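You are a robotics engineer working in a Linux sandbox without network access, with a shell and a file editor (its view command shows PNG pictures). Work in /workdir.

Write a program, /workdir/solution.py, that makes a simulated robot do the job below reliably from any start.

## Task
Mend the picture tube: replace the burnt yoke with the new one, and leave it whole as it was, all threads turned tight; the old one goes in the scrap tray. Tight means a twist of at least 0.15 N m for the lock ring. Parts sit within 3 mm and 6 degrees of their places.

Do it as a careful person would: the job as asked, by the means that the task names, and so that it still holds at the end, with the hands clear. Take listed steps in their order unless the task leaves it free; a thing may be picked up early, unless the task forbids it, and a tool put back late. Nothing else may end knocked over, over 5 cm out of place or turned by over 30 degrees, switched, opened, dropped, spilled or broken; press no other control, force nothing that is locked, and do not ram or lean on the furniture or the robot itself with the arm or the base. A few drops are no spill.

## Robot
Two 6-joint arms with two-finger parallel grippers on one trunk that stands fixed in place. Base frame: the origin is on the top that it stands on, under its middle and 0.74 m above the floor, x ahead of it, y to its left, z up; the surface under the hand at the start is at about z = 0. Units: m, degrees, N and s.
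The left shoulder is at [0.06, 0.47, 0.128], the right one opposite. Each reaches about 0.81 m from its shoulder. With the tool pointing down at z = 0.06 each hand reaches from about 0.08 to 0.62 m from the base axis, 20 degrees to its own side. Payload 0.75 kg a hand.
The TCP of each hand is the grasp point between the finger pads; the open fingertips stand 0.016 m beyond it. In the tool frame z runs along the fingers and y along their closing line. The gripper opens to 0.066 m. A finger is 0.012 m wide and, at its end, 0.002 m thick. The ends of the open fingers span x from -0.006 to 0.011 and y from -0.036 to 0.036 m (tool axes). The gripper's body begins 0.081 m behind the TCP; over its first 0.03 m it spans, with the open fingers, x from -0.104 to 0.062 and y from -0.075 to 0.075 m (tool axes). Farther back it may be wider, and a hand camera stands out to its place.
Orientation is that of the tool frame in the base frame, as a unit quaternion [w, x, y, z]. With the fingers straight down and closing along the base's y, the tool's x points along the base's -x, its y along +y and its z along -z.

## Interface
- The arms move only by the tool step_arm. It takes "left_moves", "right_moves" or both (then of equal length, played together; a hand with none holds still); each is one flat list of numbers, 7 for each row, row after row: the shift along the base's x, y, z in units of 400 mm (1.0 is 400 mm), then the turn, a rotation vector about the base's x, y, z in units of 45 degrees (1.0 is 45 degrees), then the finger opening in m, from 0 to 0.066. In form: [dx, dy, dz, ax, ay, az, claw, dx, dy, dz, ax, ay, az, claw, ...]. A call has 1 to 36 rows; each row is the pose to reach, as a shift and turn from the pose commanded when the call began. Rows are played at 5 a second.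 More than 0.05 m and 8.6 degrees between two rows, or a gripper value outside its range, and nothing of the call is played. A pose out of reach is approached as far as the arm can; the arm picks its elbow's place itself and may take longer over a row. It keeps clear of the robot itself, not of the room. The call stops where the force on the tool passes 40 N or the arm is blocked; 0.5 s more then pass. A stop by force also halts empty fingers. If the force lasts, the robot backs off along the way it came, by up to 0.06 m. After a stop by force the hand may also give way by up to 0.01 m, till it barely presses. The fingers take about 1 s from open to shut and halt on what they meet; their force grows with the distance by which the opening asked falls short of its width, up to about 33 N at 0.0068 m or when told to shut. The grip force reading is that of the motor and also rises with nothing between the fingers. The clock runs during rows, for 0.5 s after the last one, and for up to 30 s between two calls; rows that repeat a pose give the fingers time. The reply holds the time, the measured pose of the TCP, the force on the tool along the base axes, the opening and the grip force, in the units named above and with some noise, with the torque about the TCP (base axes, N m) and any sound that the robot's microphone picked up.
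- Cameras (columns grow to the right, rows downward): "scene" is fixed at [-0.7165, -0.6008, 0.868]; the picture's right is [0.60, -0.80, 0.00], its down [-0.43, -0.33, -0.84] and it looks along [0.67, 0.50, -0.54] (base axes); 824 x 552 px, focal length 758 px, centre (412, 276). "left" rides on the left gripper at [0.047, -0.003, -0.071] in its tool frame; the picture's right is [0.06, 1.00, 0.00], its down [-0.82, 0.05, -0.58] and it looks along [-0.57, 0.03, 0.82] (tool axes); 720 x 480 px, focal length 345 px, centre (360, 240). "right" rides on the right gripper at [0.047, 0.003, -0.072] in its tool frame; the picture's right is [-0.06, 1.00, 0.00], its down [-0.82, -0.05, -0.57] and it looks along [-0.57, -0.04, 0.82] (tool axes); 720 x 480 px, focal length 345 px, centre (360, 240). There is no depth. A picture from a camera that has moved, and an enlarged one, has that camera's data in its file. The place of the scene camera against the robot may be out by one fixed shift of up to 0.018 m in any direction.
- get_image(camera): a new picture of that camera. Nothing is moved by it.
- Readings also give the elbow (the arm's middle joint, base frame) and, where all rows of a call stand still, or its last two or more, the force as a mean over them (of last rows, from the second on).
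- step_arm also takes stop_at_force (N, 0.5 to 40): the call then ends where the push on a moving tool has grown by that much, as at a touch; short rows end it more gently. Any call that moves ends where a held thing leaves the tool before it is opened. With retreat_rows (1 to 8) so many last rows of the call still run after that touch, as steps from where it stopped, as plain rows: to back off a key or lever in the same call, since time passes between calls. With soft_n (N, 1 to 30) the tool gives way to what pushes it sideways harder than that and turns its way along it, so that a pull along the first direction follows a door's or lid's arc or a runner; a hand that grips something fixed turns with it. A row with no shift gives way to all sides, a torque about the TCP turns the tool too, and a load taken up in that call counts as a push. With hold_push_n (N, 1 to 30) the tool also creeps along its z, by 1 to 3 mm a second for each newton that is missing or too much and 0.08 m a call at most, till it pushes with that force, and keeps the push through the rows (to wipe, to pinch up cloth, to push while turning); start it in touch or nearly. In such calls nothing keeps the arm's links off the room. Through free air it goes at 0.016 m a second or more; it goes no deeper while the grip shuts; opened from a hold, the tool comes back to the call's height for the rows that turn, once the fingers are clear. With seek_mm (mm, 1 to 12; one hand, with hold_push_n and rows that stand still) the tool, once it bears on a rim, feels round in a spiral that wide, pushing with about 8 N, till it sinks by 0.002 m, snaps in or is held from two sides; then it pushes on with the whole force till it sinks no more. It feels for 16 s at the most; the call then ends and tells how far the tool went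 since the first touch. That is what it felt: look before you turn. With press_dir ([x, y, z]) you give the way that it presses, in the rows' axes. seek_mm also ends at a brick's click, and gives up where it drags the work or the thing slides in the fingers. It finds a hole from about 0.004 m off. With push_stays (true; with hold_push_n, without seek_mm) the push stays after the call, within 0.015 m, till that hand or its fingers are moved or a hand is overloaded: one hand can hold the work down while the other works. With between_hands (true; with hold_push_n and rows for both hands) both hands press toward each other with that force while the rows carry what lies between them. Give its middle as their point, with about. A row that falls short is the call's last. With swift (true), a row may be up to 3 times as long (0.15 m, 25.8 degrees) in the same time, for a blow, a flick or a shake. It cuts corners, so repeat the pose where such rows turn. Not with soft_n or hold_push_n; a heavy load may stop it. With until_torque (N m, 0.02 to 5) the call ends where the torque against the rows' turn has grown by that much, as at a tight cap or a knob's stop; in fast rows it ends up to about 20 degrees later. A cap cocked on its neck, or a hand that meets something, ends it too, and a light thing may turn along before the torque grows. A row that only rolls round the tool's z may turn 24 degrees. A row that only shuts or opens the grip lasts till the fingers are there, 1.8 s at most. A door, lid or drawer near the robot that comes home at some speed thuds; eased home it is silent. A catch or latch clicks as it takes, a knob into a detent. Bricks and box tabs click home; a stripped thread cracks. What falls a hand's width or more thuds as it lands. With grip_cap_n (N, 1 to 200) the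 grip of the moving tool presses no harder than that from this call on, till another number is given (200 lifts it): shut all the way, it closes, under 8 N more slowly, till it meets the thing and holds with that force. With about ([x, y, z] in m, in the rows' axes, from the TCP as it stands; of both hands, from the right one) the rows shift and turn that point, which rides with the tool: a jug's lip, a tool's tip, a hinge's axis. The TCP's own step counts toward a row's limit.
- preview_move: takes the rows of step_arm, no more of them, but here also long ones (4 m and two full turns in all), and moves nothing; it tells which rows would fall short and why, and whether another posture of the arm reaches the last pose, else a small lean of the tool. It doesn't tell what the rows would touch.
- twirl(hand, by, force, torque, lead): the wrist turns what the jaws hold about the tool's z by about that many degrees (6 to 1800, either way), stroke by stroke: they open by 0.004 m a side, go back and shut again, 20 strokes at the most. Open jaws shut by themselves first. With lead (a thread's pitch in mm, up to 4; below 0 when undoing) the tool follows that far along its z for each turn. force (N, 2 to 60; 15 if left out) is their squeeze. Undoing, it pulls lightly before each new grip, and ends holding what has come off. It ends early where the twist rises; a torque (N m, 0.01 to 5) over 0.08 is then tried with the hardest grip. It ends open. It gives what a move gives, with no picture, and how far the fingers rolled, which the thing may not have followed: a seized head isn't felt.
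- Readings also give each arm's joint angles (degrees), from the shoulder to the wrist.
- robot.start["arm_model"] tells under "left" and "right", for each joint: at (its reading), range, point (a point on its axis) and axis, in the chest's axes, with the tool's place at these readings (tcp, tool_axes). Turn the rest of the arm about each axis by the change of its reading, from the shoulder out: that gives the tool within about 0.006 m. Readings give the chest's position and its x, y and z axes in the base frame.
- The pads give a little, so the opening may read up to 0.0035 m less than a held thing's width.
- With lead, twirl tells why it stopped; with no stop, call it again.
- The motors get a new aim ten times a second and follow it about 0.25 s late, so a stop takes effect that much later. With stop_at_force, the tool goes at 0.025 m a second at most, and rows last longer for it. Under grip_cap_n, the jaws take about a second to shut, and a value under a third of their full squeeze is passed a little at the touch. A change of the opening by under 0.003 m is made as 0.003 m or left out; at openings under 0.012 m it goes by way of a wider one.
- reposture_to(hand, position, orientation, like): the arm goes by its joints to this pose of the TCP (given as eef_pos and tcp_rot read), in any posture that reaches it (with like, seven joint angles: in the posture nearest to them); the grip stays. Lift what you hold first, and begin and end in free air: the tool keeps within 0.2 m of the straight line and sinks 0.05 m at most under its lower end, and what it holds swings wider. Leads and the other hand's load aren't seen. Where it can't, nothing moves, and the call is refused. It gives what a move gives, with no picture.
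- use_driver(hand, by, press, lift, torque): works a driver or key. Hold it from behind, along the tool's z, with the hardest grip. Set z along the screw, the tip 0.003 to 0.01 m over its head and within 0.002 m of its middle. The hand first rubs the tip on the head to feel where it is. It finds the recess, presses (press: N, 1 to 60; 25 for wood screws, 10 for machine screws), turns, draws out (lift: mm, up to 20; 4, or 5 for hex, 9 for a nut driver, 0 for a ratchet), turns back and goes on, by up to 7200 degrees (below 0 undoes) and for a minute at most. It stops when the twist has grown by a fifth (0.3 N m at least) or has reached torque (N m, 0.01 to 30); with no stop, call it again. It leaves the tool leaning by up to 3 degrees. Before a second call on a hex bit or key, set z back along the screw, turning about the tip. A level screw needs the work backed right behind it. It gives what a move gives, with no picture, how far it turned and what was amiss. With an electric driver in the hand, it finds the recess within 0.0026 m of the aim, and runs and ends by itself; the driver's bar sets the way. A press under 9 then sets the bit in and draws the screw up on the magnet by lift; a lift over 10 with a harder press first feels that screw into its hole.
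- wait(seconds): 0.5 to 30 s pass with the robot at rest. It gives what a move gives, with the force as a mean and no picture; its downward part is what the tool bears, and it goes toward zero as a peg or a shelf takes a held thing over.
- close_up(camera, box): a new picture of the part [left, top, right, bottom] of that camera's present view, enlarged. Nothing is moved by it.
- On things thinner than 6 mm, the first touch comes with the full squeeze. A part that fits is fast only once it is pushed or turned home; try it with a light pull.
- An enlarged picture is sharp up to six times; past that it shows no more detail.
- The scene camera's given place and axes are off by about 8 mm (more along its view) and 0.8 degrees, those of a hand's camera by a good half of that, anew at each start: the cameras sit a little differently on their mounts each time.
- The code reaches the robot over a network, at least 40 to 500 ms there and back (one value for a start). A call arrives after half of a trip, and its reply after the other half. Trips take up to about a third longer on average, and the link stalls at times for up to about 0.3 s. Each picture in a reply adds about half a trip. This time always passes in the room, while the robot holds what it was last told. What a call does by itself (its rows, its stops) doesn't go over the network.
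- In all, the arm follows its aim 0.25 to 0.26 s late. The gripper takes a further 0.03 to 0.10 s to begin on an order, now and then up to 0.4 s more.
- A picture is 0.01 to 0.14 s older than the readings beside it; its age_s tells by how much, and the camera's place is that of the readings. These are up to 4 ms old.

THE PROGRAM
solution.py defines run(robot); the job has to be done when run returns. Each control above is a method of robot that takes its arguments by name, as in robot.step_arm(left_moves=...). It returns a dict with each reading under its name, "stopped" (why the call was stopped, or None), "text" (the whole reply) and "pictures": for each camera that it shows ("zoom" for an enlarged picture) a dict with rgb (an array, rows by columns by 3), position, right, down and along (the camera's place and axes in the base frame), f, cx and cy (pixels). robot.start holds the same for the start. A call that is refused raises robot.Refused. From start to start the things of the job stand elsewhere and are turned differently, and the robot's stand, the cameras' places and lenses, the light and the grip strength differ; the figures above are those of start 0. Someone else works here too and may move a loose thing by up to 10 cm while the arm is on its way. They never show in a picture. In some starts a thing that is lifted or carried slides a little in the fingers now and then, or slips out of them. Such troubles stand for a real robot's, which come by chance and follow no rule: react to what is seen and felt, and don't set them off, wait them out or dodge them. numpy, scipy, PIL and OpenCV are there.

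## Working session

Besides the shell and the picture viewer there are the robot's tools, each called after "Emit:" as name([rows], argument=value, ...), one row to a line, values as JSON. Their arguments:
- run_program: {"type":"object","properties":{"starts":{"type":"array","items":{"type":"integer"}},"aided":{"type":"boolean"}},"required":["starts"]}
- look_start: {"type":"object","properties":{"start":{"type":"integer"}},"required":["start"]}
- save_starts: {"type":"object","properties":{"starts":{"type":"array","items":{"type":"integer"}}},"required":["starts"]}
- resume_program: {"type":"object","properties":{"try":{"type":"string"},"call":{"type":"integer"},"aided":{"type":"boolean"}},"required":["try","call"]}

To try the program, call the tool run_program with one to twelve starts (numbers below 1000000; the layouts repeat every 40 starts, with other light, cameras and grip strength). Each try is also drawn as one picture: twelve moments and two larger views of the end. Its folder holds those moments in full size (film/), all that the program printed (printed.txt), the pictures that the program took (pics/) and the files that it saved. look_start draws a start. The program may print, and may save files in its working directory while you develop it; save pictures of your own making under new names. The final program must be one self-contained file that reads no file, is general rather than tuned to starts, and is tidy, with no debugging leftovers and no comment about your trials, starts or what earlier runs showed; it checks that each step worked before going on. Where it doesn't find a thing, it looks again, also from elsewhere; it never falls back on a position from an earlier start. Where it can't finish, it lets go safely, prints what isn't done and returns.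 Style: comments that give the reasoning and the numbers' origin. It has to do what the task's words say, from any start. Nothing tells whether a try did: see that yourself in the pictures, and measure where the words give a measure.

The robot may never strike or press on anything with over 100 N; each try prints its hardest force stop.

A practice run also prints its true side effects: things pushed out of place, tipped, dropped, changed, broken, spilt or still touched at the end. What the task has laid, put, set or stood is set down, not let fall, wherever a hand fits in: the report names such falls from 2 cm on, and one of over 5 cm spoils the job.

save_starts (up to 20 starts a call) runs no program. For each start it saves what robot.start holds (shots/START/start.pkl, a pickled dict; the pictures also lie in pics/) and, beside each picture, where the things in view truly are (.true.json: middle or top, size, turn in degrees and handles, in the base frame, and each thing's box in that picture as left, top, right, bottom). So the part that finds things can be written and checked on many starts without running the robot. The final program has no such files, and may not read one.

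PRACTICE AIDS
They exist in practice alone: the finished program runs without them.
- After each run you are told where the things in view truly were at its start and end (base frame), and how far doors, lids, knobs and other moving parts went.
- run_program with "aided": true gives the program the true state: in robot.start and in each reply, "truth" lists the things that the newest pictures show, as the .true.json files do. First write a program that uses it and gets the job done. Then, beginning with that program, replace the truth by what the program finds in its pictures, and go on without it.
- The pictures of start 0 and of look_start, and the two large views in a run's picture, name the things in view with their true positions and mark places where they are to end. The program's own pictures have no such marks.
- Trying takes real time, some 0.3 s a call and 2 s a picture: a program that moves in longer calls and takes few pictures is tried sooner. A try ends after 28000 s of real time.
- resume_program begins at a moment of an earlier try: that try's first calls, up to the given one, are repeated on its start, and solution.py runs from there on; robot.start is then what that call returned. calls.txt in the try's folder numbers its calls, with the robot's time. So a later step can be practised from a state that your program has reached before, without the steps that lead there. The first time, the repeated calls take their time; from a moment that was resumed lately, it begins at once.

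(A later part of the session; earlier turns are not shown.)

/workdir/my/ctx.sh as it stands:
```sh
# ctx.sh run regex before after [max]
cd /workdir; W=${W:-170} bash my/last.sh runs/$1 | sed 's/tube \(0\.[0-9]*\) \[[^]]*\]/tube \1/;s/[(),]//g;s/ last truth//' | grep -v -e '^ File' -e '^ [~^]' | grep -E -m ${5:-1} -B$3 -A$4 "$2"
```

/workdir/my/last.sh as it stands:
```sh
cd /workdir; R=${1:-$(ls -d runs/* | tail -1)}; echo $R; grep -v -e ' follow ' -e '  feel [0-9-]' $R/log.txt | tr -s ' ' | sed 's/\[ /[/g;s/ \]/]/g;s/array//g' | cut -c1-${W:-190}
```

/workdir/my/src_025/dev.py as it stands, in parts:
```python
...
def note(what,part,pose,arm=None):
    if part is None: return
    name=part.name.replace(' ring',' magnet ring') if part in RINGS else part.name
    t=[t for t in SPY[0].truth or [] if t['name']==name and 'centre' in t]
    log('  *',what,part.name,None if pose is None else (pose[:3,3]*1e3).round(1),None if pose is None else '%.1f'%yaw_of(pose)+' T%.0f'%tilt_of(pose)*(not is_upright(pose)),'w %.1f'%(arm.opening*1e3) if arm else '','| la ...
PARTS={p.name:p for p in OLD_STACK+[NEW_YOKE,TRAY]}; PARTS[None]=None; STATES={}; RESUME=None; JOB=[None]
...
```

Emit:
run_program(starts=[0,1,3,4,5,6,7,8,11,15,22,36], aided=true)

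```text
start 0: the program ran to its end; ended at 1638 s after 555 calls; force stops 0; side effects: none; picture: runs/025_start0/film.png
truly, at the start (base frame, m): new yoke middle [0.143, -0.3, 0.022], turned 108.0 degrees; red magnet ring middle [0.17, -0.1, 0.133], turned -90.0 degrees; green magnet ring middle [0.17, -0.1, 0.141], turned -90.0 degrees; blue magnet ring middle [0.17, -0.1, 0.149], turned -90.0 degrees; lock ring middle [0.17, -0.1, 0.159], turned -90.0 degrees; neck board middle [0.17, -0.1, 0.186], turned -90.0 degrees; burnt yoke middle [0.17, -0.1, 0.107], turned -90.0 degrees; scrap top [0.09, 0.23, 0.004], turned -90.0 degrees; leaflet middle [0.423, -0.032, 0.133], turned -105.0 degrees; green peg middle [0.37, 0.24, 0.008], turned -169.0 degrees; wire reel middle [0.585, 0.42, 0.015], turned -86.0 degrees
truly, at the end (base frame, m): new yoke middle [0.156, -0.223, 0.028], turned 173.0 degrees; red magnet ring middle [0.412, -0.337, 0.004], turned 165.0 degrees; green magnet ring middle [0.036, -0.166, 0.004], turned 151.0 degrees; blue magnet ring middle [0.318, -0.318, 0.004], turned 150.0 degrees; lock ring middle [0.239, -0.282, 0.006], turned 134.0 degrees; neck board middle [0.168, -0.346, 0.012], turned -59.0 degrees; burnt yoke middle [0.126, 0.076, 0.022], turned 15.0 degrees; scrap top [0.09, 0.23, 0.004], turned -90.0 degrees; green peg middle [0.37, 0.24, 0.008], turned -169.0 degrees; parts carton middle [0.585, -0.5, 0.03], turned -88.0 degrees; wire reel middle [0.585, 0.42, 0.015], turned -86.0 degrees
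Trying again: dropped.
Trying again: dropped.
Trying again: the new yoke is not where it was.
Trying again: the new yoke is not where it was.
Trying again: the new yoke is not where it was.
Trying again: the new yoke is not where it was.
Trying again: the new yoke is not where it was.
Trying again: the new yoke is not where it was.
Trying again: the new yoke is not where it was.
Trying again: the new yoke is not where it was.
Trying again: the new yoke is not where it was.
Trying again: the new yoke is not where it was.
Trying again: the new yoke is not where it was.
Trying again: the new yoke is not where it was.
Trying again: the new yoke is not where it was.
Trying again: the new yoke is not where it was.
Trying again: the new yoke is not where it was.
Trying again: the new yoke is not where it was.
Trying again: the new yoke is not where it was.
Trying again: the new yoke is not where it was.
Trying again: the new yoke is not where it was.
Trying again: the new yoke is not where it was.
Trying again: the new yoke is not where it was.
Trying again: the new yoke is not where it was.
Trying again: the new yoke is not where it was.
Giving up: the new yoke is not where it was.
Not done: the new yoke is not fitted; the red ring is not fitted; the green ring is not fitted; the blue ring is not fitted; the lock ring is not fitted; the neck board is not fitted; the burnt yoke is not in the scrap tray.

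start 1: the program ran to its end; ended at 1212 s after 584 calls; force stops 0; side effects: none; picture: runs/025_start1/film.png
truly, at the start (base frame, m): new yoke middle [0.046, -0.125, 0.022], turned 114.0 degrees; red magnet ring middle [0.17, -0.1, 0.133], turned -90.0 degrees; green magnet ring middle [0.17, -0.1, 0.141], turned -90.0 degrees; blue magnet ring middle [0.17, -0.1, 0.149], turned -90.0 degrees; lock ring middle [0.17, -0.1, 0.159], turned -90.0 degrees; neck board middle [0.17, -0.1, 0.186], turned -90.0 degrees; burnt yoke middle [0.17, -0.1, 0.107], turned -90.0 degrees; scrap top [0.09, 0.23, 0.004], turned -90.0 degrees; leaflet middle [0.468, -0.013, 0.133], turned -97.0 degrees; green peg middle [0.37, 0.24, 0.008], turned -169.0 degrees; wire reel middle [0.585, 0.42, 0.015], turned -86.0 degrees
truly, at the end (base frame, m): new yoke middle [0.17, -0.099, 0.107], turned -90.0 degrees; red magnet ring middle [0.171, -0.1, 0.133], turned -91.0 degrees; green magnet ring middle [0.171, -0.1, 0.141], turned 89.0 degrees; blue magnet ring middle [0.17, -0.1, 0.149], turned -91.0 degrees; lock ring middle [0.347, -0.412, 0.018], turned -164.0 degrees; neck board middle [0.297, -0.087, 0.012], turned 166.0 degrees; burnt yoke middle [0.122, 0.074, 0.022], turned 15.0 degrees; scrap top [0.09, 0.23, 0.004], turned -90.0 degrees; parts carton middle [0.585, -0.5, 0.03], turned -88.0 degrees; green peg middle [0.37, 0.24, 0.008], turned -169.0 degrees; wire reel middle [0.585, 0.42, 0.015], turned -86.0 degrees
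Trying again: dropped.
Trying again: dropped.
Trying again: dropped.
Trying again: the lock ring does not go onto the neck.
Trying again: the lock ring is upside down.
Giving up: zero-size array to reduction operation minimum which has no identity.
Giving up: zero-size array to reduction operation minimum which has no identity.
Not done: the lock ring is not fitted; the neck board is not fitted; the burnt yoke is not in the scrap tray.

start 3: the program did not end by itself; ended at 9491 s after 3260 calls; force stops 0; side effects: pt board is still touched; picture: runs/025_start3/film.png
truly, at the start (base frame, m): new yoke middle [0.159, -0.234, 0.022], turned -56.0 degrees; red magnet ring middle [0.17, -0.1, 0.133], turned -90.0 degrees; green magnet ring middle [0.17, -0.1, 0.141], turned -90.0 degrees; blue magnet ring middle [0.17, -0.1, 0.149], turned -90.0 degrees; lock ring middle [0.17, -0.1, 0.159], turned -90.0 degrees; neck board middle [0.17, -0.1, 0.186], turned -90.0 degrees; burnt yoke middle [0.17, -0.1, 0.107], turned -90.0 degrees; scrap top [0.09, 0.23, 0.004], turned -90.0 degrees; leaflet middle [0.419, -0.2, 0.133], turned -95.0 degrees; green peg middle [0.37, 0.24, 0.008], turned -169.0 degrees; wire reel middle [0.585, 0.42, 0.015], turned -86.0 degrees
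truly, at the end (base frame, m): new yoke middle [0.17, -0.099, 0.107], turned -89.0 degrees; red magnet ring middle [0.17, -0.1, 0.133], turned -91.0 degrees; green magnet ring middle [0.17, -0.1, 0.141], turned -91.0 degrees; blue magnet ring middle [0.171, -0.1, 0.149], turned 89.0 degrees; lock ring middle [0.17, -0.1, 0.159], turned -162.0 degrees; neck board middle [0.212, -0.265, 0.073], turned 90.0 degrees; burnt yoke middle [0.136, 0.077, 0.022], turned -89.0 degrees; scrap top [0.09, 0.23, 0.004], turned -90.0 degrees; leaflet middle [0.419, -0.2, 0.133], turned -94.0 degrees; wire reel middle [0.585, 0.42, 0.015], turned -86.0 degrees
Trying again: dropped.
Trying again: dropped.
Trying again: dropped.
Trying again: the right arm did not get through.
Trying again: the right arm did not get through.
Trying again: a move was refused (row 1 steps farther than a row can; nothing moved).
Trying again: the neck board is not where it was.
Trying again: the neck board is not where it was.
Trying again: the neck board is not where it was.

start 4: the program ran to its end; ended at 2050 s after 1151 calls; force stops 2, the hardest at 49 N; side effects: none; picture: runs/025_start4/film.png
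truly, at the start (base frame, m): new yoke middle [0.145, -0.262, 0.022], turned 113.0 degrees; red magnet ring middle [0.17, -0.1, 0.133], turned -90.0 degrees; green magnet ring middle [0.17, -0.1, 0.141], turned -90.0 degrees; blue magnet ring middle [0.17, -0.1, 0.149], turned -90.0 degrees; lock ring middle [0.17, -0.1, 0.159], turned -90.0 degrees; neck board middle [0.17, -0.1, 0.186], turned -90.0 degrees; burnt yoke middle [0.17, -0.1, 0.107], turned -90.0 degrees; scrap top [0.09, 0.23, 0.004], turned -90.0 degrees; leaflet middle [0.438, -0.148, 0.133], turned -110.0 degrees; green peg middle [0.37, 0.24, 0.008], turned -169.0 degrees; wire reel middle [0.585, 0.42, 0.015], turned -86.0 degrees
truly, at the end (base frame, m): new yoke middle [0.171, -0.101, 0.107], turned -91.0 degrees; red magnet ring middle [0.17, -0.101, 0.133], turned 90.0 degrees; green magnet ring middle [0.17, -0.101, 0.141], turned -89.0 degrees; blue magnet ring middle [0.17, -0.1, 0.149], turned -90.0 degrees; lock ring middle [0.17, -0.1, 0.159], turned 52.0 degrees; neck board middle [0.17, -0.1, 0.186], turned -90.0 degrees; burnt yoke middle [0.093, 0.23, 0.026], turned 59.0 degrees; scrap top [0.09, 0.23, 0.004], turned -90.0 degrees; green peg middle [0.37, 0.24, 0.008], turned -169.0 degrees; parts carton middle [0.585, -0.5, 0.03], turned -88.0 degrees; wire reel middle [0.585, 0.42, 0.015], turned -86.0 degrees; leaflet middle [0.438, -0.148, 0.133], turned -110.0 degrees
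Trying again: dropped.
Trying again: dropped.
Trying again: the right arm was stopped (stopped in row 3 (right hand): the force on the tool passed its limit at 49 N (the readings are from after the stop); the commanded pose is now the measured one).
Trying again: the right arm was stopped (stopped in row 3 (right hand): the force on the tool passed its limit at 43 N (the readings are from after the stop); the commanded pose is now the measured one).
Trying again: dropped.
Trying again: the neck board does not go onto the neck.
Trying again: the neck board does not go onto the neck.
Trying again: the neck board does not go onto the neck.
Trying again: the neck board does not go onto the neck.
Trying again: the neck board does not go onto the neck.
Trying again: the neck board does not go onto the neck.
Trying again: the neck board does not go onto the neck.
Trying again: the neck board does not go onto the neck.
Trying again: the neck board does not go onto the neck.
Trying again: the neck board does not go onto the neck.
Trying again: the neck board does not go onto the neck.
The picture tube is mended.

start 5: the program ran to its end; ended at 318 s after 132 calls; force stops 0; side effects: pt lock on the floor; picture: runs/025_start5/film.png
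truly, at the start (base frame, m): new yoke middle [0.132, -0.274, 0.022], turned 35.0 degrees; red magnet ring middle [0.17, -0.1, 0.133], turned -90.0 degrees; green magnet ring middle [0.17, -0.1, 0.141], turned -90.0 degrees; blue magnet ring middle [0.17, -0.1, 0.149], turned -90.0 degrees; lock ring middle [0.17, -0.1, 0.159], turned -90.0 degrees; neck board middle [0.17, -0.1, 0.186], turned -90.0 degrees; burnt yoke middle [0.17, -0.1, 0.107], turned -90.0 degrees; scrap top [0.09, 0.23, 0.004], turned -90.0 degrees; leaflet middle [0.412, -0.183, 0.133], turned -81.0 degrees; green peg middle [0.37, 0.24, 0.008], turned -169.0 degrees; wire reel middle [0.585, 0.42, 0.015], turned -86.0 degrees
truly, at the end (base frame, m): new yoke middle [0.132, -0.274, 0.022], turned 35.0 degrees; red magnet ring middle [0.17, -0.1, 0.133], turned -90.0 degrees; green magnet ring middle [0.17, -0.1, 0.141], turned -90.0 degrees; blue magnet ring middle [0.17, -0.1, 0.149], turned -90.0 degrees; lock ring middle [-1.028, -0.255, -0.734], turned -79.0 degrees; neck board middle [0.218, -0.256, 0.012], turned -8.0 degrees; burnt yoke middle [0.17, -0.1, 0.107], turned -90.0 degrees; scrap top [0.09, 0.23, 0.004], turned -90.0 degrees; leaflet middle [0.412, -0.183, 0.133], turned -81.0 degrees; green peg middle [0.37, 0.24, 0.008], turned -169.0 degrees; wire reel middle [0.585, 0.42, 0.015], turned -86.0 degrees
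Trying again: the neck board slipped out of the fingers.
Trying again: dropped.
Giving up: zero-size array to reduction operation minimum which has no identity.
Giving up: zero-size array to reduction operation minimum which has no identity.
Not done: the new yoke is not fitted; the red ring is not fitted; the green ring is not fitted; the blue ring is not fitted; the lock ring is not fitted; the neck board is not fitted; the burnt yoke is not in the scrap tray.

start 6: the program ran to its end; ended at 616 s after 284 calls; force stops 0; side effects: none; picture: runs/025_start6/film.png
truly, at the start (base frame, m): new yoke middle [0.138, -0.267, 0.022], turned -99.0 degrees; red magnet ring middle [0.17, -0.1, 0.133], turned -90.0 degrees; green magnet ring middle [0.17, -0.1, 0.141], turned -90.0 degrees; blue magnet ring middle [0.17, -0.1, 0.149], turned -90.0 degrees; lock ring middle [0.17, -0.1, 0.159], turned -90.0 degrees; neck board middle [0.17, -0.1, 0.186], turned -90.0 degrees; burnt yoke middle [0.17, -0.1, 0.107], turned -90.0 degrees; scrap top [0.09, 0.23, 0.004], turned -90.0 degrees; leaflet middle [0.384, -0.158, 0.133], turned -95.0 degrees; green peg middle [0.37, 0.24, 0.008], turned -169.0 degrees; wire reel middle [0.585, 0.42, 0.015], turned -86.0 degrees; scrap tray middle [0.09, 0.23, 0.015], turned -90.0 degrees
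truly, at the end (base frame, m): new yoke middle [-0.003, -0.311, 0.025], turned 48.0 degrees; red magnet ring middle [0.303, -0.547, 0.004], turned 121.0 degrees; green magnet ring middle [0.281, -0.454, 0.004], turned 121.0 degrees; blue magnet ring middle [0.04, -0.257, 0.004], turned -136.0 degrees; lock ring middle [0.033, -0.173, 0.006], turned 133.0 degrees; neck board middle [0.219, -0.271, 0.012], turned 14.0 degrees; burnt yoke middle [0.12, 0.075, 0.022], turned 15.0 degrees; scrap top [0.09, 0.23, 0.004], turned -90.0 degrees; green peg middle [0.37, 0.24, 0.008], turned -169.0 degrees; wire reel middle [0.585, 0.42, 0.015], turned -86.0 degrees
Trying again: dropped.
Giving up: zero-size array to reduction operation minimum which has no identity.
Giving up: zero-size array to reduction operation minimum which has no identity.
Not done: the new yoke is not fitted; the red ring is not fitted; the green ring is not fitted; the blue ring is not fitted; the lock ring is not fitted; the neck board is not fitted; the burnt yoke is not in the scrap tray.

start 7: the program ran to its end; ended at 1159 s after 560 calls; force stops 0; side effects: none; picture: runs/025_start7/film.png
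truly, at the start (base frame, m): new yoke middle [0.18, -0.288, 0.022], turned -119.0 degrees; red magnet ring middle [0.17, -0.1, 0.133], turned -90.0 degrees; green magnet ring middle [0.17, -0.1, 0.141], turned -90.0 degrees; blue magnet ring middle [0.17, -0.1, 0.149], turned -90.0 degrees; lock ring middle [0.17, -0.1, 0.159], turned -90.0 degrees; neck board middle [0.17, -0.1, 0.186], turned -90.0 degrees; burnt yoke middle [0.17, -0.1, 0.107], turned -90.0 degrees; scrap top [0.09, 0.23, 0.004], turned -90.0 degrees; leaflet middle [0.459, -0.164, 0.133], turned -108.0 degrees; green peg middle [0.37, 0.24, 0.008], turned -169.0 degrees; wire reel middle [0.585, 0.42, 0.015], turned -86.0 degrees
truly, at the end (base frame, m): new yoke middle [0.17, -0.1, 0.107], turned -90.0 degrees; red magnet ring middle [0.17, -0.1, 0.133], turned -90.0 degrees; green magnet ring middle [0.17, -0.1, 0.141], turned -90.0 degrees; blue magnet ring middle [0.17, -0.1, 0.149], turned -90.0 degrees; lock ring middle [0.285, -0.602, 0.018], turned 0.0 degrees; neck board middle [0.315, -0.099, 0.012], turned 29.0 degrees; burnt yoke middle [0.33, 0.008, 0.022], turned 14.0 degrees; scrap top [0.09, 0.23, 0.004], turned -90.0 degrees; green peg middle [0.37, 0.24, 0.008], turned -169.0 degrees; wire reel middle [0.585, 0.42, 0.015], turned -86.0 degrees
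Trying again: dropped.
Trying again: the blue ring slipped out of the fingers.
Trying again: the green ring slipped out of the fingers.
Trying again: dropped.
Trying again: the lock ring is upside down.
Giving up: zero-size array to reduction operation minimum which has no identity.
Giving up: zero-size array to reduction operation minimum which has no identity.
Not done: the lock ring is not fitted; the neck board is not fitted; the burnt yoke is not in the scrap tray.

start 8: the program ran to its end; ended at 1820 s after 663 calls; force stops 1, the hardest at 40 N; side effects: pt lock on the floor; picture: runs/025_start8/film.png
truly, at the start (base frame, m): new yoke middle [0.175, -0.284, 0.022], turned -18.0 degrees; red magnet ring middle [0.17, -0.1, 0.133], turned -90.0 degrees; green magnet ring middle [0.17, -0.1, 0.141], turned -90.0 degrees; blue magnet ring middle [0.17, -0.1, 0.149], turned -90.0 degrees; lock ring middle [0.17, -0.1, 0.159], turned -90.0 degrees; neck board middle [0.17, -0.1, 0.186], turned -90.0 degrees; burnt yoke middle [0.17, -0.1, 0.107], turned -90.0 degrees; scrap top [0.09, 0.23, 0.004], turned -90.0 degrees; leaflet middle [0.415, -0.037, 0.133], turned -86.0 degrees; green peg middle [0.37, 0.24, 0.008], turned -169.0 degrees; wire reel middle [0.585, 0.42, 0.015], turned -86.0 degrees
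truly, at the end (base frame, m): new yoke middle [0.17, -0.099, 0.107], turned -90.0 degrees; red magnet ring middle [0.17, -0.1, 0.133], turned -91.0 degrees; green magnet ring middle [0.171, -0.1, 0.141], turned -90.0 degrees; blue magnet ring middle [0.17, -0.1, 0.149], turned -91.0 degrees; neck board middle [0.28, -0.298, 0.012], turned -158.0 degrees; burnt yoke middle [0.153, 0.076, 0.022], turned -88.0 degrees; scrap top [0.076, 0.231, 0.004], turned -92.0 degrees; leaflet middle [0.339, 0.077, 0.142], turned -68.0 degrees; scrap tray middle [0.076, 0.231, 0.015], turned -92.0 degrees; green peg middle [0.382, 0.27, 0.008], turned -175.0 degrees; parts carton middle [0.585, -0.5, 0.03], turned -88.0 degrees
Trying again: dropped.
Trying again: dropped.
Trying again: dropped.
Trying again: the lock ring is not where it was.
Trying again: the right arm was stopped (stopped in row 21 (right hand): the force on the tool passed its limit at 40 N (the readings are from after the stop); the commanded pose is now the measured one).
Trying again: the lock ring is not where it was.
Giving up: zero-size array to reduction operation minimum which has no identity.
Giving up: zero-size array to reduction operation minimum which has no identity.
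Not done: the lock ring is not fitted; the neck board is not fitted; the burnt yoke is not in the scrap tray.

start 11: the program ran to its end; ended at 725 s after 292 calls; force stops 0; side effects: none; picture: runs/025_start11/film.png
truly, at the start (base frame, m): new yoke middle [0.149, -0.305, 0.022], turned 13.0 degrees; red magnet ring middle [0.17, -0.1, 0.133], turned -90.0 degrees; green magnet ring middle [0.17, -0.1, 0.141], turned -90.0 degrees; blue magnet ring middle [0.17, -0.1, 0.149], turned -90.0 degrees; lock ring middle [0.17, -0.1, 0.159], turned -90.0 degrees; neck board middle [0.17, -0.1, 0.186], turned -90.0 degrees; burnt yoke middle [0.17, -0.1, 0.107], turned -90.0 degrees; scrap top [0.09, 0.23, 0.004], turned -90.0 degrees; leaflet middle [0.479, -0.196, 0.133], turned -87.0 degrees; green peg middle [0.37, 0.24, 0.008], turned -169.0 degrees; wire reel middle [0.585, 0.42, 0.015], turned -86.0 degrees
truly, at the end (base frame, m): 
Trying again: dropped.
Trying again: the blue ring slipped out of the fingers.
Trying again: dropped.
Trying again: dropped.
Giving up: zero-size array to reduction operation minimum which has no identity.
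Giving up: zero-size array to reduction operation minimum which has no identity.
Not done: the new yoke is not fitted; the red ring is not fitted; the green ring is not fitted; the blue ring is not fitted; the lock ring is not fitted; the neck board is not fitted; the burnt yoke is not in the scrap tray.

start 15: the program ran to its end; ended at 1309 s after 604 calls; force stops 0; side effects: none; picture: runs/025_start15/film.png
truly, at the start (base frame, m): new yoke middle [0.227, 0.232, 0.022], turned -47.0 degrees; red magnet ring middle [0.13, 0.0, 0.133], turned 90.0 degrees; green magnet ring middle [0.13, 0.0, 0.141], turned 90.0 degrees; blue magnet ring middle [0.13, 0.0, 0.149], turned 90.0 degrees; lock ring middle [0.13, 0.0, 0.159], turned 90.0 degrees; neck board middle [0.13, 0.0, 0.186], turned 90.0 degrees; burnt yoke middle [0.13, 0.0, 0.107], turned 90.0 degrees; scrap top [0.21, -0.33, 0.004], turned 90.0 degrees; scrap tray middle [0.21, -0.33, 0.015], turned 90.0 degrees
truly, at the end (base frame, m): new yoke middle [0.13, -0.001, 0.107], turned 90.0 degrees; red magnet ring middle [0.13, 0.0, 0.133], turned 91.0 degrees; green magnet ring middle [0.129, 0.0, 0.141], turned 90.0 degrees; blue magnet ring middle [0.13, -0.001, 0.149], turned -90.0 degrees; lock ring middle [0.13, 0.0, 0.159], turned 110.0 degrees; neck board middle [0.13, 0.0, 0.186], turned 90.0 degrees; burnt yoke middle [0.212, -0.327, 0.026], turned 60.0 degrees; scrap top [0.21, -0.33, 0.004], turned 90.0 degrees; scrap tray middle [0.21, -0.33, 0.015], turned 90.0 degrees
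Trying again: dropped.
Trying again: dropped.
Trying again: dropped.
The picture tube is mended.

start 22: the program ran to its end; ended at 996 s after 490 calls; force stops 0; side effects: none; picture: runs/025_start22/film.png
truly, at the start (base frame, m): new yoke middle [0.273, 0.251, 0.022], turned -129.0 degrees; red magnet ring middle [0.13, 0.0, 0.133], turned 90.0 degrees; green magnet ring middle [0.13, 0.0, 0.141], turned 90.0 degrees; blue magnet ring middle [0.13, 0.0, 0.149], turned 90.0 degrees; lock ring middle [0.13, 0.0, 0.159], turned 90.0 degrees; neck board middle [0.13, 0.0, 0.186], turned 90.0 degrees; burnt yoke middle [0.13, 0.0, 0.107], turned 90.0 degrees; scrap top [0.21, -0.33, 0.004], turned 90.0 degrees; scrap tray middle [0.21, -0.33, 0.015], turned 90.0 degrees
truly, at the end (base frame, m): new yoke middle [0.13, -0.001, 0.107], turned 90.0 degrees; red magnet ring middle [0.13, 0.0, 0.133], turned 91.0 degrees; green magnet ring middle [0.13, 0.0, 0.141], turned 90.0 degrees; blue magnet ring middle [0.13, 0.0, 0.149], turned 90.0 degrees; lock ring middle [0.055, 0.348, 0.006], turned 71.0 degrees; neck board middle [0.14, 0.18, 0.012], turned 60.0 degrees; burnt yoke middle [0.213, -0.33, 0.026], turned 63.0 degrees; scrap top [0.21, -0.33, 0.004], turned 90.0 degrees; parts carton middle [-0.285, 0.4, 0.03], turned 92.0 degrees; leaflet middle [-0.174, 0.076, 0.133], turned 94.0 degrees; scrap tray middle [0.21, -0.33, 0.015], turned 90.0 degrees; tape roll middle [-0.285, 0.55, 0.009], turned 88.0 degrees
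Trying again: dropped.
Trying again: dropped.
Trying again: dropped.
Trying again: the left arm did not get through.
Trying again: the left arm did not get through.
Trying again: a move was refused (row 1 steps farther than a row can; nothing moved).
Trying again: a move was refused (row 1 steps farther than a row can; nothing moved).
Trying again: a move was refused (row 1 steps farther than a row can; nothing moved).
Trying again: a move was refused (row 1 steps farther than a row can; nothing moved).
Trying again: a move was refused (row 1 steps farther than a row can; nothing moved).
Trying again: a move was refused (row 1 steps farther than a row can; nothing moved).
Trying again: a move was refused (row 1 steps farther than a row can; nothing moved).
Trying again: a move was refused (row 1 steps farther than a row can; nothing moved).
Trying again: a move was refused (row 1 steps farther than a row can; nothing moved).
Trying again: a move was refused (row 1 steps farther than a row can; nothing moved).
Trying again: a move was refused (row 1 steps farther than a row can; nothing moved).
Trying again: a move was refused (row 1 steps farther than a row can; nothing moved).
Trying again: a move was refused (row 1 steps farther than a row can; nothing moved).
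Trying again: a move was refused (row 1 steps farther than a row can; nothing moved).
Trying again: a move was refused (row 1 steps farther than a row can; nothing moved).
Trying again: a move was refused (row 1 steps farther than a row can; nothing moved).
Trying again: a move was refused (row 1 steps farther than a row can; nothing moved).
Trying again: a move was refused (row 1 steps farther than a row can; nothing moved).
Trying again: a move was refused (row 1 steps farther than a row can; nothing moved).
Trying again: a move was refused (row 1 steps farther than a row can; nothing moved).
Giving up: a move was refused (row 1 steps farther than a row can; nothing moved).
Giving up: a move was refused (row 1 steps farther than a row can; nothing moved).
Not done: the lock ring is not fitted; the neck board is not fitted.

start 36: the program ran to its end; ended at 871 s after 276 calls; force stops 0; side effects: pt lock on the floor; picture: runs/025_start36/film.png
truly, at the start (base frame, m): new yoke middle [0.257, 0.324, 0.022], turned 144.0 degrees; red magnet ring middle [0.13, 0.0, 0.133], turned 90.0 degrees; green magnet ring middle [0.13, 0.0, 0.141], turned 90.0 degrees; blue magnet ring middle [0.13, 0.0, 0.149], turned 90.0 degrees; lock ring middle [0.13, 0.0, 0.159], turned 90.0 degrees; neck board middle [0.13, 0.0, 0.186], turned 90.0 degrees; burnt yoke middle [0.13, 0.0, 0.107], turned 90.0 degrees; scrap top [0.21, -0.33, 0.004], turned 90.0 degrees; scrap tray middle [0.21, -0.33, 0.015], turned 90.0 degrees
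truly, at the end (base frame, m): new yoke middle [0.257, 0.42, 0.022], turned 142.0 degrees; red magnet ring middle [0.13, 0.0, 0.133], turned 90.0 degrees; green magnet ring middle [0.13, 0.0, 0.141], turned 90.0 degrees; blue magnet ring middle [0.13, 0.0, 0.149], turned 90.0 degrees; neck board middle [0.136, 0.179, 0.012], turned 61.0 degrees; burnt yoke middle [0.13, 0.0, 0.107], turned 90.0 degrees; scrap top [0.21, -0.33, 0.004], turned 90.0 degrees; parts carton middle [-0.285, 0.4, 0.03], turned 92.0 degrees; tape roll middle [-0.285, 0.55, 0.009], turned 88.0 degrees; scrap tray middle [0.21, -0.33, 0.015], turned 90.0 degrees
Trying again: dropped.
Giving up: zero-size array to reduction operation minimum which has no identity.
Giving up: zero-size array to reduction operation minimum which has no identity.
Not done: the new yoke is not fitted; the red ring is not fitted; the green ring is not fitted; the blue ring is not fitted; the lock ring is not fitted; the neck board is not fitted; the burnt yoke is not in the scrap tray.
```

```bash
cd /workdir; for s in 1 5 6 7 8 11 36; do echo == $s; grep -A22 -m1 'GIVE UP' runs/025_start$s/log.txt | grep -E '^  File' | sed 's/.*line [0-9]*, in //' | tr '\n' ' '; echo; done; grep '!!! DROP' runs/025_*/log.txt | sed 's/runs.025_//;s/.log.txt//'
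```

```text
== 1
run work step take_from_table go go surroundings __init__ relief 
== 5
run work step take_from_tube inspect go go surroundings __init__ 
== 6
run work step take_from_table go go surroundings __init__ relief 
== 7
run work step take_from_table go go surroundings __init__ relief 
== 8
run work step take_from_table go go surroundings __init__ relief 
== 11
run work step take_from_table go go surroundings __init__ relief 
== 36
run work step take_from_tube inspect go go surroundings __init__ 
start0:[62] !!! DROP neck board dist 120 foot 203
start0:[272] !!! DROP new yoke dist 131 foot 115
start1:[60] !!! DROP neck board dist 123 foot 194
start1:[131] !!! DROP lock ring dist 109 foot 204
start1:[315] !!! DROP green ring dist 103 foot 197
start11:[125] !!! DROP lock ring dist 81 foot 197
start11:[164] !!! DROP green ring dist 88 foot 203
start11:[261] !!! DROP new yoke dist 108 foot 188
start15:[179] !!! DROP green ring dist 122 foot 208
start15:[393] !!! DROP blue ring dist 88 foot 325
start15:[455] !!! DROP lock ring dist 137 foot 178
start22:[123] !!! DROP lock ring dist 92 foot 270
start22:[259] !!! DROP new yoke dist 189 foot 56
start22:[388] !!! DROP blue ring dist 140 foot 139
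start3:[57] !!! DROP neck board dist 121 foot 179
start3:[131] !!! DROP lock ring dist 121 foot 175
start3:[151] !!! DROP blue ring dist 109 foot 201
start36:[116] !!! DROP lock ring dist 106 foot 212
start4:[293] !!! DROP red ring dist 130 foot 177
start4:[399] !!! DROP lock ring dist 105 foot 126
start4:[528] !!! DROP neck board dist 113 foot 196
start5:[113] !!! DROP lock ring dist 71 foot 333
start6:[253] !!! DROP new yoke dist 128 foot 155
start7:[121] !!! DROP lock ring dist 92 foot 203
start7:[292] !!! DROP red ring dist 123 foot 191
start8:[123] !!! DROP lock ring dist 67 foot 233
start8:[174] !!! DROP green ring dist 124 foot 195
start8:[248] !!! DROP new yoke dist 121 foot 162
```

```bash
cd /workdir && bash my/ctx.sh 025_start0 'DROP new' 1 36; echo; bash my/ctx.sh 025_start22 'did not get through' 22 14
```

```text
[272] load new yoke 0.89 [43 0 29 45 60 54] [48 0 30 63 60 60] [0.1 0.2 -0.1 0.3 -0.7 -0.1] 
[272] !!! DROP new yoke dist 131 foot 115
[273] !!! dropped
[273] * mishap new yoke None None w 66.0 | [0.156 -0.223] -0.001 173.0 12
[278] === track new yoke
[282] * tracked new yoke [153.1 -227.9 -0.] -163.3 w 66.0 | [0.156 -0.223] -0.001 173.0 12
[282] === on new yoke right
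[282] grip new yoke cost 0.07 w 38 heading -58
[285] loose new yoke None
[285] !!! the new yoke is not where it was
[285] * mishap new yoke None None w 66.0 | [0.156 -0.223] -0.001 173.0 12
[290] === track new yoke
[294] * tracked new yoke [153. -227.4 0.1] -165.0 w 66.0 | [0.156 -0.223] -0.001 173.0 12
[294] === on new yoke right
[294] grip new yoke cost 0.09 w 38 heading -90
[297] loose new yoke None
[297] !!! the new yoke is not where it was
[297] * mishap new yoke None None w 66.0 | [0.156 -0.223] -0.001 173.0 12
[302] === track new yoke
[306] * tracked new yoke [153.5 -226.8 0.1] 177.8 w 66.0 | [0.156 -0.223] -0.001 173.0 12
[306] === on new yoke right
[306] grip new yoke cost 0.73 w 25 heading 13
[309] loose new yoke None
[309] !!! the new yoke is not where it was
[309] * mishap new yoke None None w 66.0 | [0.156 -0.223] -0.001 173.0 12
[314] === track new yoke
[318] * tracked new yoke [153.3 -227.4 0.] 170.0 w 66.0 | [0.156 -0.223] -0.001 173.0 12
[318] === on new yoke right
[318] grip new yoke cost 0.19 w 38 heading -130
[321] loose new yoke None
[321] !!! the new yoke is not where it was
[321] * mishap new yoke None None w 66.0 | [0.156 -0.223] -0.001 173.0 12
[326] === track new yoke
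[330] * tracked new yoke [153.1 -227.3 0.1] 176.5 w 66.0 | [0.156 -0.223] -0.001 173.0 12
[330] === on new yoke right
[330] grip new yoke cost 0.86 w 25 heading -34
[333] loose new yoke None
[333] !!! the new yoke is not where it was

[394] === track blue ring
[396] * tracked blue ring [78.3 145.4 0.1] 121.8 w 65.7 | [0.073 0.147] 0.0 123.0 0
[396] === on blue ring left
[396] grip blue ring cost 0.52 w 32 heading -58
[398] loose blue ring '0.95' [24 16 48] [0.3 -1.6 -0.3 0.  0.  1.1]
[399] settle 1 [0.4 0.2 0.5 0. -0. 0.6]
[401] loose blue ring '0.96' [32 21 66] [0.2 -0.6 0.  0.1 0.1 -0.7]
[401] settle 0 [0. -0.6 0.6 0.2 -0. -0.9]
[402] * gripped blue ring [78.7 143.1 -0.1] 122.2 w 35.7 | [0.073 0.147] 0.0 123.0 0
[404] load blue ring 0.92 [24 21 50] [32 21 50] [-0. 0.1 -0.2 0.2 0.2 0.] 
[406] load blue ring 0.91 [24 20 49] [32 20 50] [-0. 0. 0. 0.4 0. 0.] 
[406] tube 0.85 [0.1 0.5 0.8 -0.1 0.2 0.1]
[412] settle 5 [-0. -0.5 0.5 -0.1 -0.1 0.]
[412] * over neck blue ring [135.8 -2.5 187.7] 89.5 T0 w 35.7 | [0.13 0.0] 0.188 90.0 1
[418] feel ends -4.6 [-0.1 0.5 -0.4 -0.2 -0.1] F [-0.5 7.3 -0.1]
[419] feel ends -0.3 [0.4 -0.8 -0.3 -0.3 0.1] F [1.2 -9.8 1.9]
[421] feel ends 3.5 [0.1 -0.5 0.4 0.1 0.3] F [0.7 -3.5 15.8]
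[423] * fitted blue ring [135.8 -3. 144.1] 89.5 w 65.7 | [0.13 0.0] 0.145 90.0 0
[425] tube 0.83 [0.1 0.1 -0.1 0. 0.1 -0.1]
[425] top blue ring '0.95' [23 13 44] [-0.2 1.1 0.8 0.  0.  0.1]
[425] === on lock ring left
[425] grip lock ring cost 4.51 w 28.5 heading -105
[426] !!! the left arm did not get through
[426] * mishap lock ring None None w 65.7 | [0.055 0.348] 0.0 71.0 180
[432] === track lock ring
[436] * tracked lock ring [61.1 347.2 -0.1] 0.4 w 65.7 | [0.055 0.348] 0.0 71.0 180
[436] === on lock ring left
[436] grip lock ring cost 4.51 w 28.5 heading -75
[439] loose lock ring '0.91' [49 60] [0.3 -3.  1.4 -0.1 -0.  5.4]
[445] settle 5 [2.3 -3.2 -10.7 0.1 -0. 4.2]
[446] !!! the left arm did not get through
[446] * mishap lock ring None None w 65.7 | [0.055 0.348] 0.0 71.0 180
[448] !!! a move was refused row 1 steps farther than a row can; nothing moved
[448] * mishap lock ring None None w 65.7 | [0.055 0.348] 0.0 71.0 180
[450] !!! a move was refused row 1 steps farther than a row can; nothing moved
[450] * mishap lock ring None None w 65.7 | [0.055 0.348] 0.0 71.0 180
[452] !!! a move was refused row 1 steps farther than a row can; nothing moved
```

```bash
cd /workdir && bash my/ctx.sh 025_start3 'did not get through' 8 75 | cut -c1-150; grep -c . runs/025_start3/log.txt; grep '===' runs/025_start3/log.txt | sed 's/^[^ ]* //' | sort | uniq -c | sort -rn | head -4
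```

```text
[447] * tight lock ring [183.8 -104.6 154.5] -115.9 T0 w 32.8 | [0.17 -0.1] 0.153 -162.0 0
[451] tube 0.95 [-0.1 0. 0.5 0.1 0. -0.1]
[451] top lock ring '0.98' [60 0] [-0.6 -0.1 1.5 0.  -0.  -8.]
[452] under '0.89' [19 17 20] [0.6 0.2 -0.5 0.  0.  -0.7]
[452] === on neck board right
[452] grip neck board cost 3.44 w 40 heading -39 LEAN 35 tilt 178
[454] lying neck board 0.93 [0 51 52] [-2.3 1.5 -1.8 -1.3 -1.2 0.9]
[460] settle 5 [-4. 3.5 -4.9 0.8 -1.7 -2.3]
[461] !!! the right arm did not get through
[461] * mishap neck board None None w 65.9 | [0.24 -0.384] 0.0 52.0 180
[467] === track neck board
[481] patch 0.88 0.88 [251. -390. 4.]
[486] lying neck board 0.86 0.94 [0 60 43] [0 60 53] tilt 178 [249. -390. 16.]
[486] * tracked neck board [249.4 -390.2 27.8] 133.6 T178 w 65.9 | [0.24 -0.384] 0.0 52.0 180
[486] === on neck board right
[486] grip neck board cost 3.65 w 40 heading 141 LEAN -12 tilt 178
[489] lying neck board 0.81 [0 72 35] [-0.4 0.1 -2.4 -1.2 -0.3 0.2]
[490] settle 1 [0.4 0.3 0.9 0.2 0. 0.1]
[492] lying neck board 0.83 [0 104 32] [-0.2 0.2 -0.4 0.3 -0.9 0.1]
[493] settle 1 [-0.4 0.2 0.3 -0. -0.1 0.1]
[494] * gripped neck board [248.8 -390. 25.] -102.4 T179 w 44.9 | [0.24 -0.384] 0.0 52.0 180
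[495] spot [238.0 -288.0 0.15]
[498] load neck board 0.79 [0 80 31] [0 81 60] [0.1 -0.5 -0. 0.2 0. -0.1] 
[503] feel ends -1.5 [0. 1.7 -0. -0. 0.4] F [0.3 -1.6 1.3]
[506] feel ends 7.7 [-1.6 -1.2 0.1 0.4 -0.6] F [-3.7 1.5 13.2]
[509] * set down neck board [239.4 -287.2 26.4] -87.2 T121 w 65.9 | [0.257 -0.279] 0.0 -89.0 180
[509] === track neck board
[523] patch 0.87 0.87 [267. -287. 4.]
[527] lying neck board 0.94 0.96 [0 60 53] [0 60 49] tilt 178 [268. -285. 15.]
[527] * tracked neck board [267.8 -284.7 26.9] -95.2 T178 w 65.9 | [0.257 -0.279] 0.0 -89.0 180
[527] === on neck board right
[527] grip neck board cost 3.12 w 40 heading 0 LEAN 45 tilt 178
[529] lying neck board 0.90 [0 46 51] [-3.2 -1.2 -1.7 0.5 -0.9 -0.1]
[530] settle 1 [-0.5 0.6 -0.1 -0.2 -0.2 -0.1]
[532] lying neck board 0.61 [0 52 18] [0.3 -0.9 -1.3 0.4 -0. 0.6]
[534] settle 2 [0. 0.7 0.9 0.2 0.1 0.2]
[535] * gripped neck board [264.8 -286.7 23.9] -112.2 T180 w 44.9 | [0.257 -0.28] 0.0 -88.0 180
[536] spot [238.0 -291.0 0.71 43.0 -139.0 0.9 43.0 -167.0 0.7 244.0 -327.0 0.55 217.0 -272.0 0.36 254.0 -271.0 0.75 32.0 -196
[539] load neck board 0.64 [0 36 26] [0 37 60] [-0. -0.4 0. 0.1 0.2 0.1] 
[543] feel ends 0.9 [1.5 -1. -0.1 -0.1 -0.1] F [-0.3 1.2 3.9]
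[546] feel ends 9.5 [-1.3 -0.3 0.1 0.4 -0.1] F [-0.3 -0.2 8.7]
[549] * set down neck board [218. -272. 27.6] 1.4 T108 w 65.9 | [0.247 -0.265] 0.0 92.0 180
[549] === track neck board
[564] patch 0.86 0.86 [258. -270. 4.]
[570] lying neck board 0.90 0.93 [0 60 48] [0 60 51] tilt 178 [258. -271. 15.]
[570] * tracked neck board [257.5 -270.6 27.1] -10.9 T178 w 65.9 | [0.247 -0.265] 0.0 92.0 180
[570] === on neck board right
[570] grip neck board cost 3.56 w 40 heading 1 LEAN 45 tilt 178
[572] lying neck board 0.87 [0 45 48] [-2.7 -0.5 -1.9 0.8 0.9 -0.4]
[573] settle 1 [0.4 -0.8 0.9 0.2 0. 0.1]
[575] lying neck board 0.67 [0 58 21] [0.5 -0.3 -1.1 0.3 0.1 0.5]
[579] settle 4 [0.2 -0.3 0.4 0. -0.3 0.]
[580] * gripped neck board [255.3 -271.4 24.2] -80.0 T180 w 44.9 | [0.247 -0.265] 0.0 92.0 180
[581] spot [238.0 -291.0 0.71 43.0 -139.0 0.9 43.0 -167.0 0.7 244.0 -327.0 0.55 217.0 -272.0 0.36 254.0 -271.0 0.75 32.0 -196
[584] load neck board 0.58 [0 42 18] [0 43 60] [-0.1 -0.2 -0.2 -0.1 0.3 0.1] 
[588] feel ends 0.3 [-1.2 1.8 -0.2 0. 0.2] F [-0.1 0.6 2.5]
[592] feel ends 8.9 [-1.8 -2.2 -0.5 0.5 -0.3] F [-6.6 -4.7 10.7]
[595] * set down neck board [218.6 -270.1 27.2] -87.0 T111 w 65.9 | [0.233 -0.263] 0.0 -88.0 180
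[595] === track neck board
[610] patch 0.88 0.88 [243. -270. 4.]
[616] lying neck board 0.89 0.96 [0 47 53] [0 60 55] tilt 179 [244. -269. 15.]
[616] * tracked neck board [244.4 -269.3 27.2] -125.5 T179 w 65.9 | [0.233 -0.263] 0.0 -88.0 180
[616] === on neck board right
[616] grip neck board cost 3.55 w 40 heading 2 LEAN 45 tilt 179
[619] lying neck board 0.91 [0 46 51] [-2.8 -0.6 -1.8 -1.2 0.1 -0.1]
[620] settle 1 [1.5 -1.2 -1.4 -0.3 0.1 0.1]
[622] lying neck board 0.70 [0 60 24] [0.6 -0.2 -1.2 -0.3 -0.6 -0.4]
[623] settle 1 [-0.5 -0.8 0.1 -0.3 0.1 0.]
[624] * gripped neck board [242.2 -270.1 24.1] 29.7 T179 w 44.9 | [0.233 -0.262] 0.0 -88.0 180
[625] spot [238.0 -290.0 0.71 43.0 -139.0 0.9 43.0 -167.0 0.7 244.0 -327.0 0.55 217.0 -272.0 0.36 254.0 -270.0 0.75 32.0 -196
[628] load neck board 0.64 [0 43 24] [0 45 60] [0.3 0.4 0.2 0. -0.1 -0.3] 
[632] feel ends 0.0 [0.3 0.6 -0.1 -0.2 0.] F [-0.7 -0.6 4.2]
[635] feel ends 8.8 [-1. -0.1 -0. 0.2 0.1] F [-1.9 0. 11.]
[638] * set down neck board [226.2 -336.8 27.] -105.9 T110 w 65.9 | [0.247 -0.339] 0.0 75.0 180
[638] === track neck board
[652] patch 0.88 0.88 [257. -346. 4.]
[657] lying neck board 0.91 0.89 [0 60 49] [0 60 42] tilt 177 [257. -346. 16.]
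[657] * tracked neck board [258.1 -346. 27.9] -83.6 T177 w 65.9 | [0.247 -0.339] 0.0 75.0 180
[657] === on neck board right
[657] grip neck board cost 3.32 w 40 heading -16 LEAN 35 tilt 177
[660] lying neck board 0.90 [0 48 51] [-4.2 1. -1.6 -0.8 -2.3 -0.4]
[661] settle 1 [-1.2 -1.2 1.2 -0.1 -0.1 -0.2]
[663] lying neck board 0.75 [0 64 29] [0.7 -0.5 -2.2 0.3 -0.9 0.8]
[665] settle 2 [-0.5 0.2 0.3 0.1 0. -0.2]
3771
     70 === track neck board
     69 === on neck board right
      1 === track lock ring
      1 === track blue ring
```

```bash
cd /workdir && for s in 5 36 8; do echo == $s; bash my/last.sh runs/025_start$s | tr -s ' ' | sed 's/[(),]//g;s/ last truth//' | awk '/DROP lock/{p=1} p' | grep -E 'DROP|patch|lying|tracked|!!!|grip lock|=== (track|on lock)' | cut -c1-150 | head -50; done
```

```text
== 5
[113] !!! DROP lock ring dist 71 foot 333
[114] !!! dropped
[119] === track lock ring
[127] lying lock ring 0.56 0.58 [0 36 27] [0 22 34] tilt 79 [148. -113. 177.]
[127] * tracked lock ring [153.9 -111.7 175.8] -74.9 T79 w 65.9 | [-1.028 -0.255] -0.74 -79.0 180
== 36
[116] !!! DROP lock ring dist 106 foot 212
[117] !!! dropped
[122] === track lock ring
[136] patch 0.87 0.87 [14. 3. 4.]
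[140] lying lock ring 0.76 0.73 [0 26 26] [0 8 0] tilt 20 [-14. -42. 14.]
[140] patch 0.76 0.76 [-46. -12. 4.]
[144] lying lock ring 0.85 0.51 [0 25 22] [0 17 10] tilt 44 [-22. -0. 21.]
[144] patch 0.66 0.66 [103. 606. 4.]
[150] lying lock ring 0.65 0.23 [0 13 20] [0 6 11] tilt 65 [121. 646. 23.]
[162] patch 0.86 0.86 [11. -13. 4.]
[167] lying lock ring 0.77 0.50 [0 26 28] [0 16 1] tilt 45 [14. -35. 20.]
[167] patch 0.61 0.61 [146. 504. 4.]
[174] lying lock ring 0.55 0.57 [0 16 25] [0 13 13] tilt 74 [129. 513. 24.]
[174] patch 0.64 0.39 [-22. -57. 4.]
[188] patch 0.56 0.51 [133. -508. 4.]
[193] lying lock ring 0.59 0.27 [0 13 32] [0 15 3] tilt 59 [142. -515. 21.]
[193] patch 0.57 0.42 [94. -391. 4.]
[199] lying lock ring 0.56 0.37 [0 12 19] [0 6 16] tilt 79 [118. -448. 22.]
[199] patch 0.78 0.38 [-76. 87. 4.]
[205] lying lock ring 0.68 0.42 [0 20 30] [0 16 6] tilt 76 [-105. 50. 22.]
[218] patch 0.86 0.86 [261. 410. 4.]
[224] lying lock ring 0.76 0.52 [0 46 29] [0 27 22] tilt 17 [271. 435. 14.]
[224] patch 0.62 0.62 [743. 602. 4.]
[224] patch 0.60 0.60 [674. 587. 4.]
[228] lying lock ring 0.46 0.26 [0 16 8] [0 6 7] tilt 76 [687. 593. 22.]
[241] patch 0.55 0.45 [142. -446. 4.]
[246] lying lock ring 0.53 0.31 [0 8 31] [0 9 13] tilt 88 [119. -488. 22.]
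[246] patch 0.55 0.35 [89. -555. 4.]
[253] lying lock ring 0.48 0.46 [0 6 25] [0 15 11] tilt 88 [50. -538. 21.]
[253] patch 0.27 0.27 [659. -800. 4.]
[266] patch 0.76 0.76 [-248. 390. 4.]
[271] lying lock ring 0.69 0.60 [0 30 29] [0 6 57] tilt 74 [-302. 398. 21.]
[271] * tracked lock ring [-296.6 397.8 19.8] -89.9 T74 w 65.9 | [-0.3 0.679] -0.742 1.0 90
== 8
[123] !!! DROP lock ring dist 67 foot 233
[124] !!! dropped
[129] === track lock ring
[137] lying lock ring 0.70 0.55 [0 50 19] [0 32 22] tilt 1 [178. -114. 165.]
[137] * tracked lock ring [178.2 -114.2 159.4] 88.6 T1 w 65.7 | [-0.622 -0.422] -0.74 175.0 180
[174] !!! DROP green ring dist 124 foot 195
[175] !!! dropped
[180] === track green ring
[182] * tracked green ring [360.7 -320.4 -0.1] 29.5 w 65.7 | [0.356 -0.302] 0.0 28.0 0
[248] !!! DROP new yoke dist 121 foot 162
[249] !!! dropped
[254] === track new yoke
[256] * tracked new yoke [178.5 -276. -0.4] -61.1 w 66.1 | [0.17 -0.266] 0.0 -60.0 0
[350] === track green ring
[352] * tracked green ring [389.5 -398.7 -0.1] 0.7 w 65.7 | [0.389 -0.379] 0.0 2.0 0
[439] === on lock ring right
[439] grip lock ring cost 1.73 w 27.5 heading 44 LEAN -12 tilt 1
[441] lying lock ring 0.51 [0 30 24] [10.3 -0.3 -2.4 0.1 0. -0.1]
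[444] lying lock ring 0.43 [0 24 19] [0.5 9.6 -3.7 0.1 -0.2 -0.3]
[444] !!! the lock ring is not where it was
[449] === track lock ring
[458] lying lock ring 0.66 0.47 [0 44 21] [0 17 31] tilt 42 [212. -116. 176.]
[472] patch 0.87 0.87 [27. -6. 4.]
[477] lying lock ring 0.57 0.48 [0 36 18] [0 17 14] tilt 59 [7. -2. 21.]
[477] patch 0.79 0.79 [-26. -0. 4.]
[481] lying lock ring 0.73 0.34 [0 31 22] [0 16 9] tilt 30 [4. -32. 18.]
[481] patch 0.71 0.71 [92. -619. 4.]
[488] lying lock ring 0.43 0.47 [0 4 31] [0 11 15] tilt 68 [66. -590. 22.]
[500] patch 0.87 0.87 [21. -2. 4.]
[505] lying lock ring 0.69 0.38 [0 22 29] [0 16 8] tilt 32 [8. -20. 18.]
[505] patch 0.68 0.58 [136. -508. 4.]
[511] lying lock ring 0.52 0.29 [0 24 22] [0 2 17] tilt 89 [167. -503. 23.]
[511] patch 0.73 0.38 [0. 55. 4.]
[513] !!! the right arm was stopped stopped in row 21 right hand: the force on the tool passed its limit at 40 N the readings are from after the stop;
[519] === track lock ring
[533] patch 0.90 0.90 [25. -0. 4.]
[538] lying lock ring 0.73 0.42 [0 29 25] [0 23 6] tilt 28 [-3. -30. 17.]
[538] patch 0.58 0.58 [309. 6. 4.]
[542] lying lock ring 0.66 0.24 [0 18 33] [0 18 1] tilt 44 [291. -21. 21.]
[542] patch 0.75 0.55 [50. -622. 4.]
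[548] lying lock ring 0.41 0.43 [0 6 27] [0 9 12] tilt 69 [63. -589. 21.]
[560] patch 0.88 0.88 [19. -1. 4.]
[565] lying lock ring 0.74 0.46 [0 25 28] [0 22 4] tilt 41 [-10. -24. 21.]
[565] patch 0.75 0.60 [134. -514. 4.]
[571] lying lock ring 0.60 0.20 [0 14 31] [0 9 6] tilt 42 [175. -485. 21.]
[571] patch 0.56 0.56 [309. 6. 4.]
[576] lying lock ring 0.61 0.44 [0 21 29] [0 26 10] tilt 18 [290. -27. 14.]
[589] patch 0.61 0.61 [181. 498. 4.]
[595] lying lock ring 0.47 0.51 [0 15 21] [0 6 15] tilt 71 [168. 466. 23.]
[595] patch 0.60 0.60 [258. 166. 4.]
```

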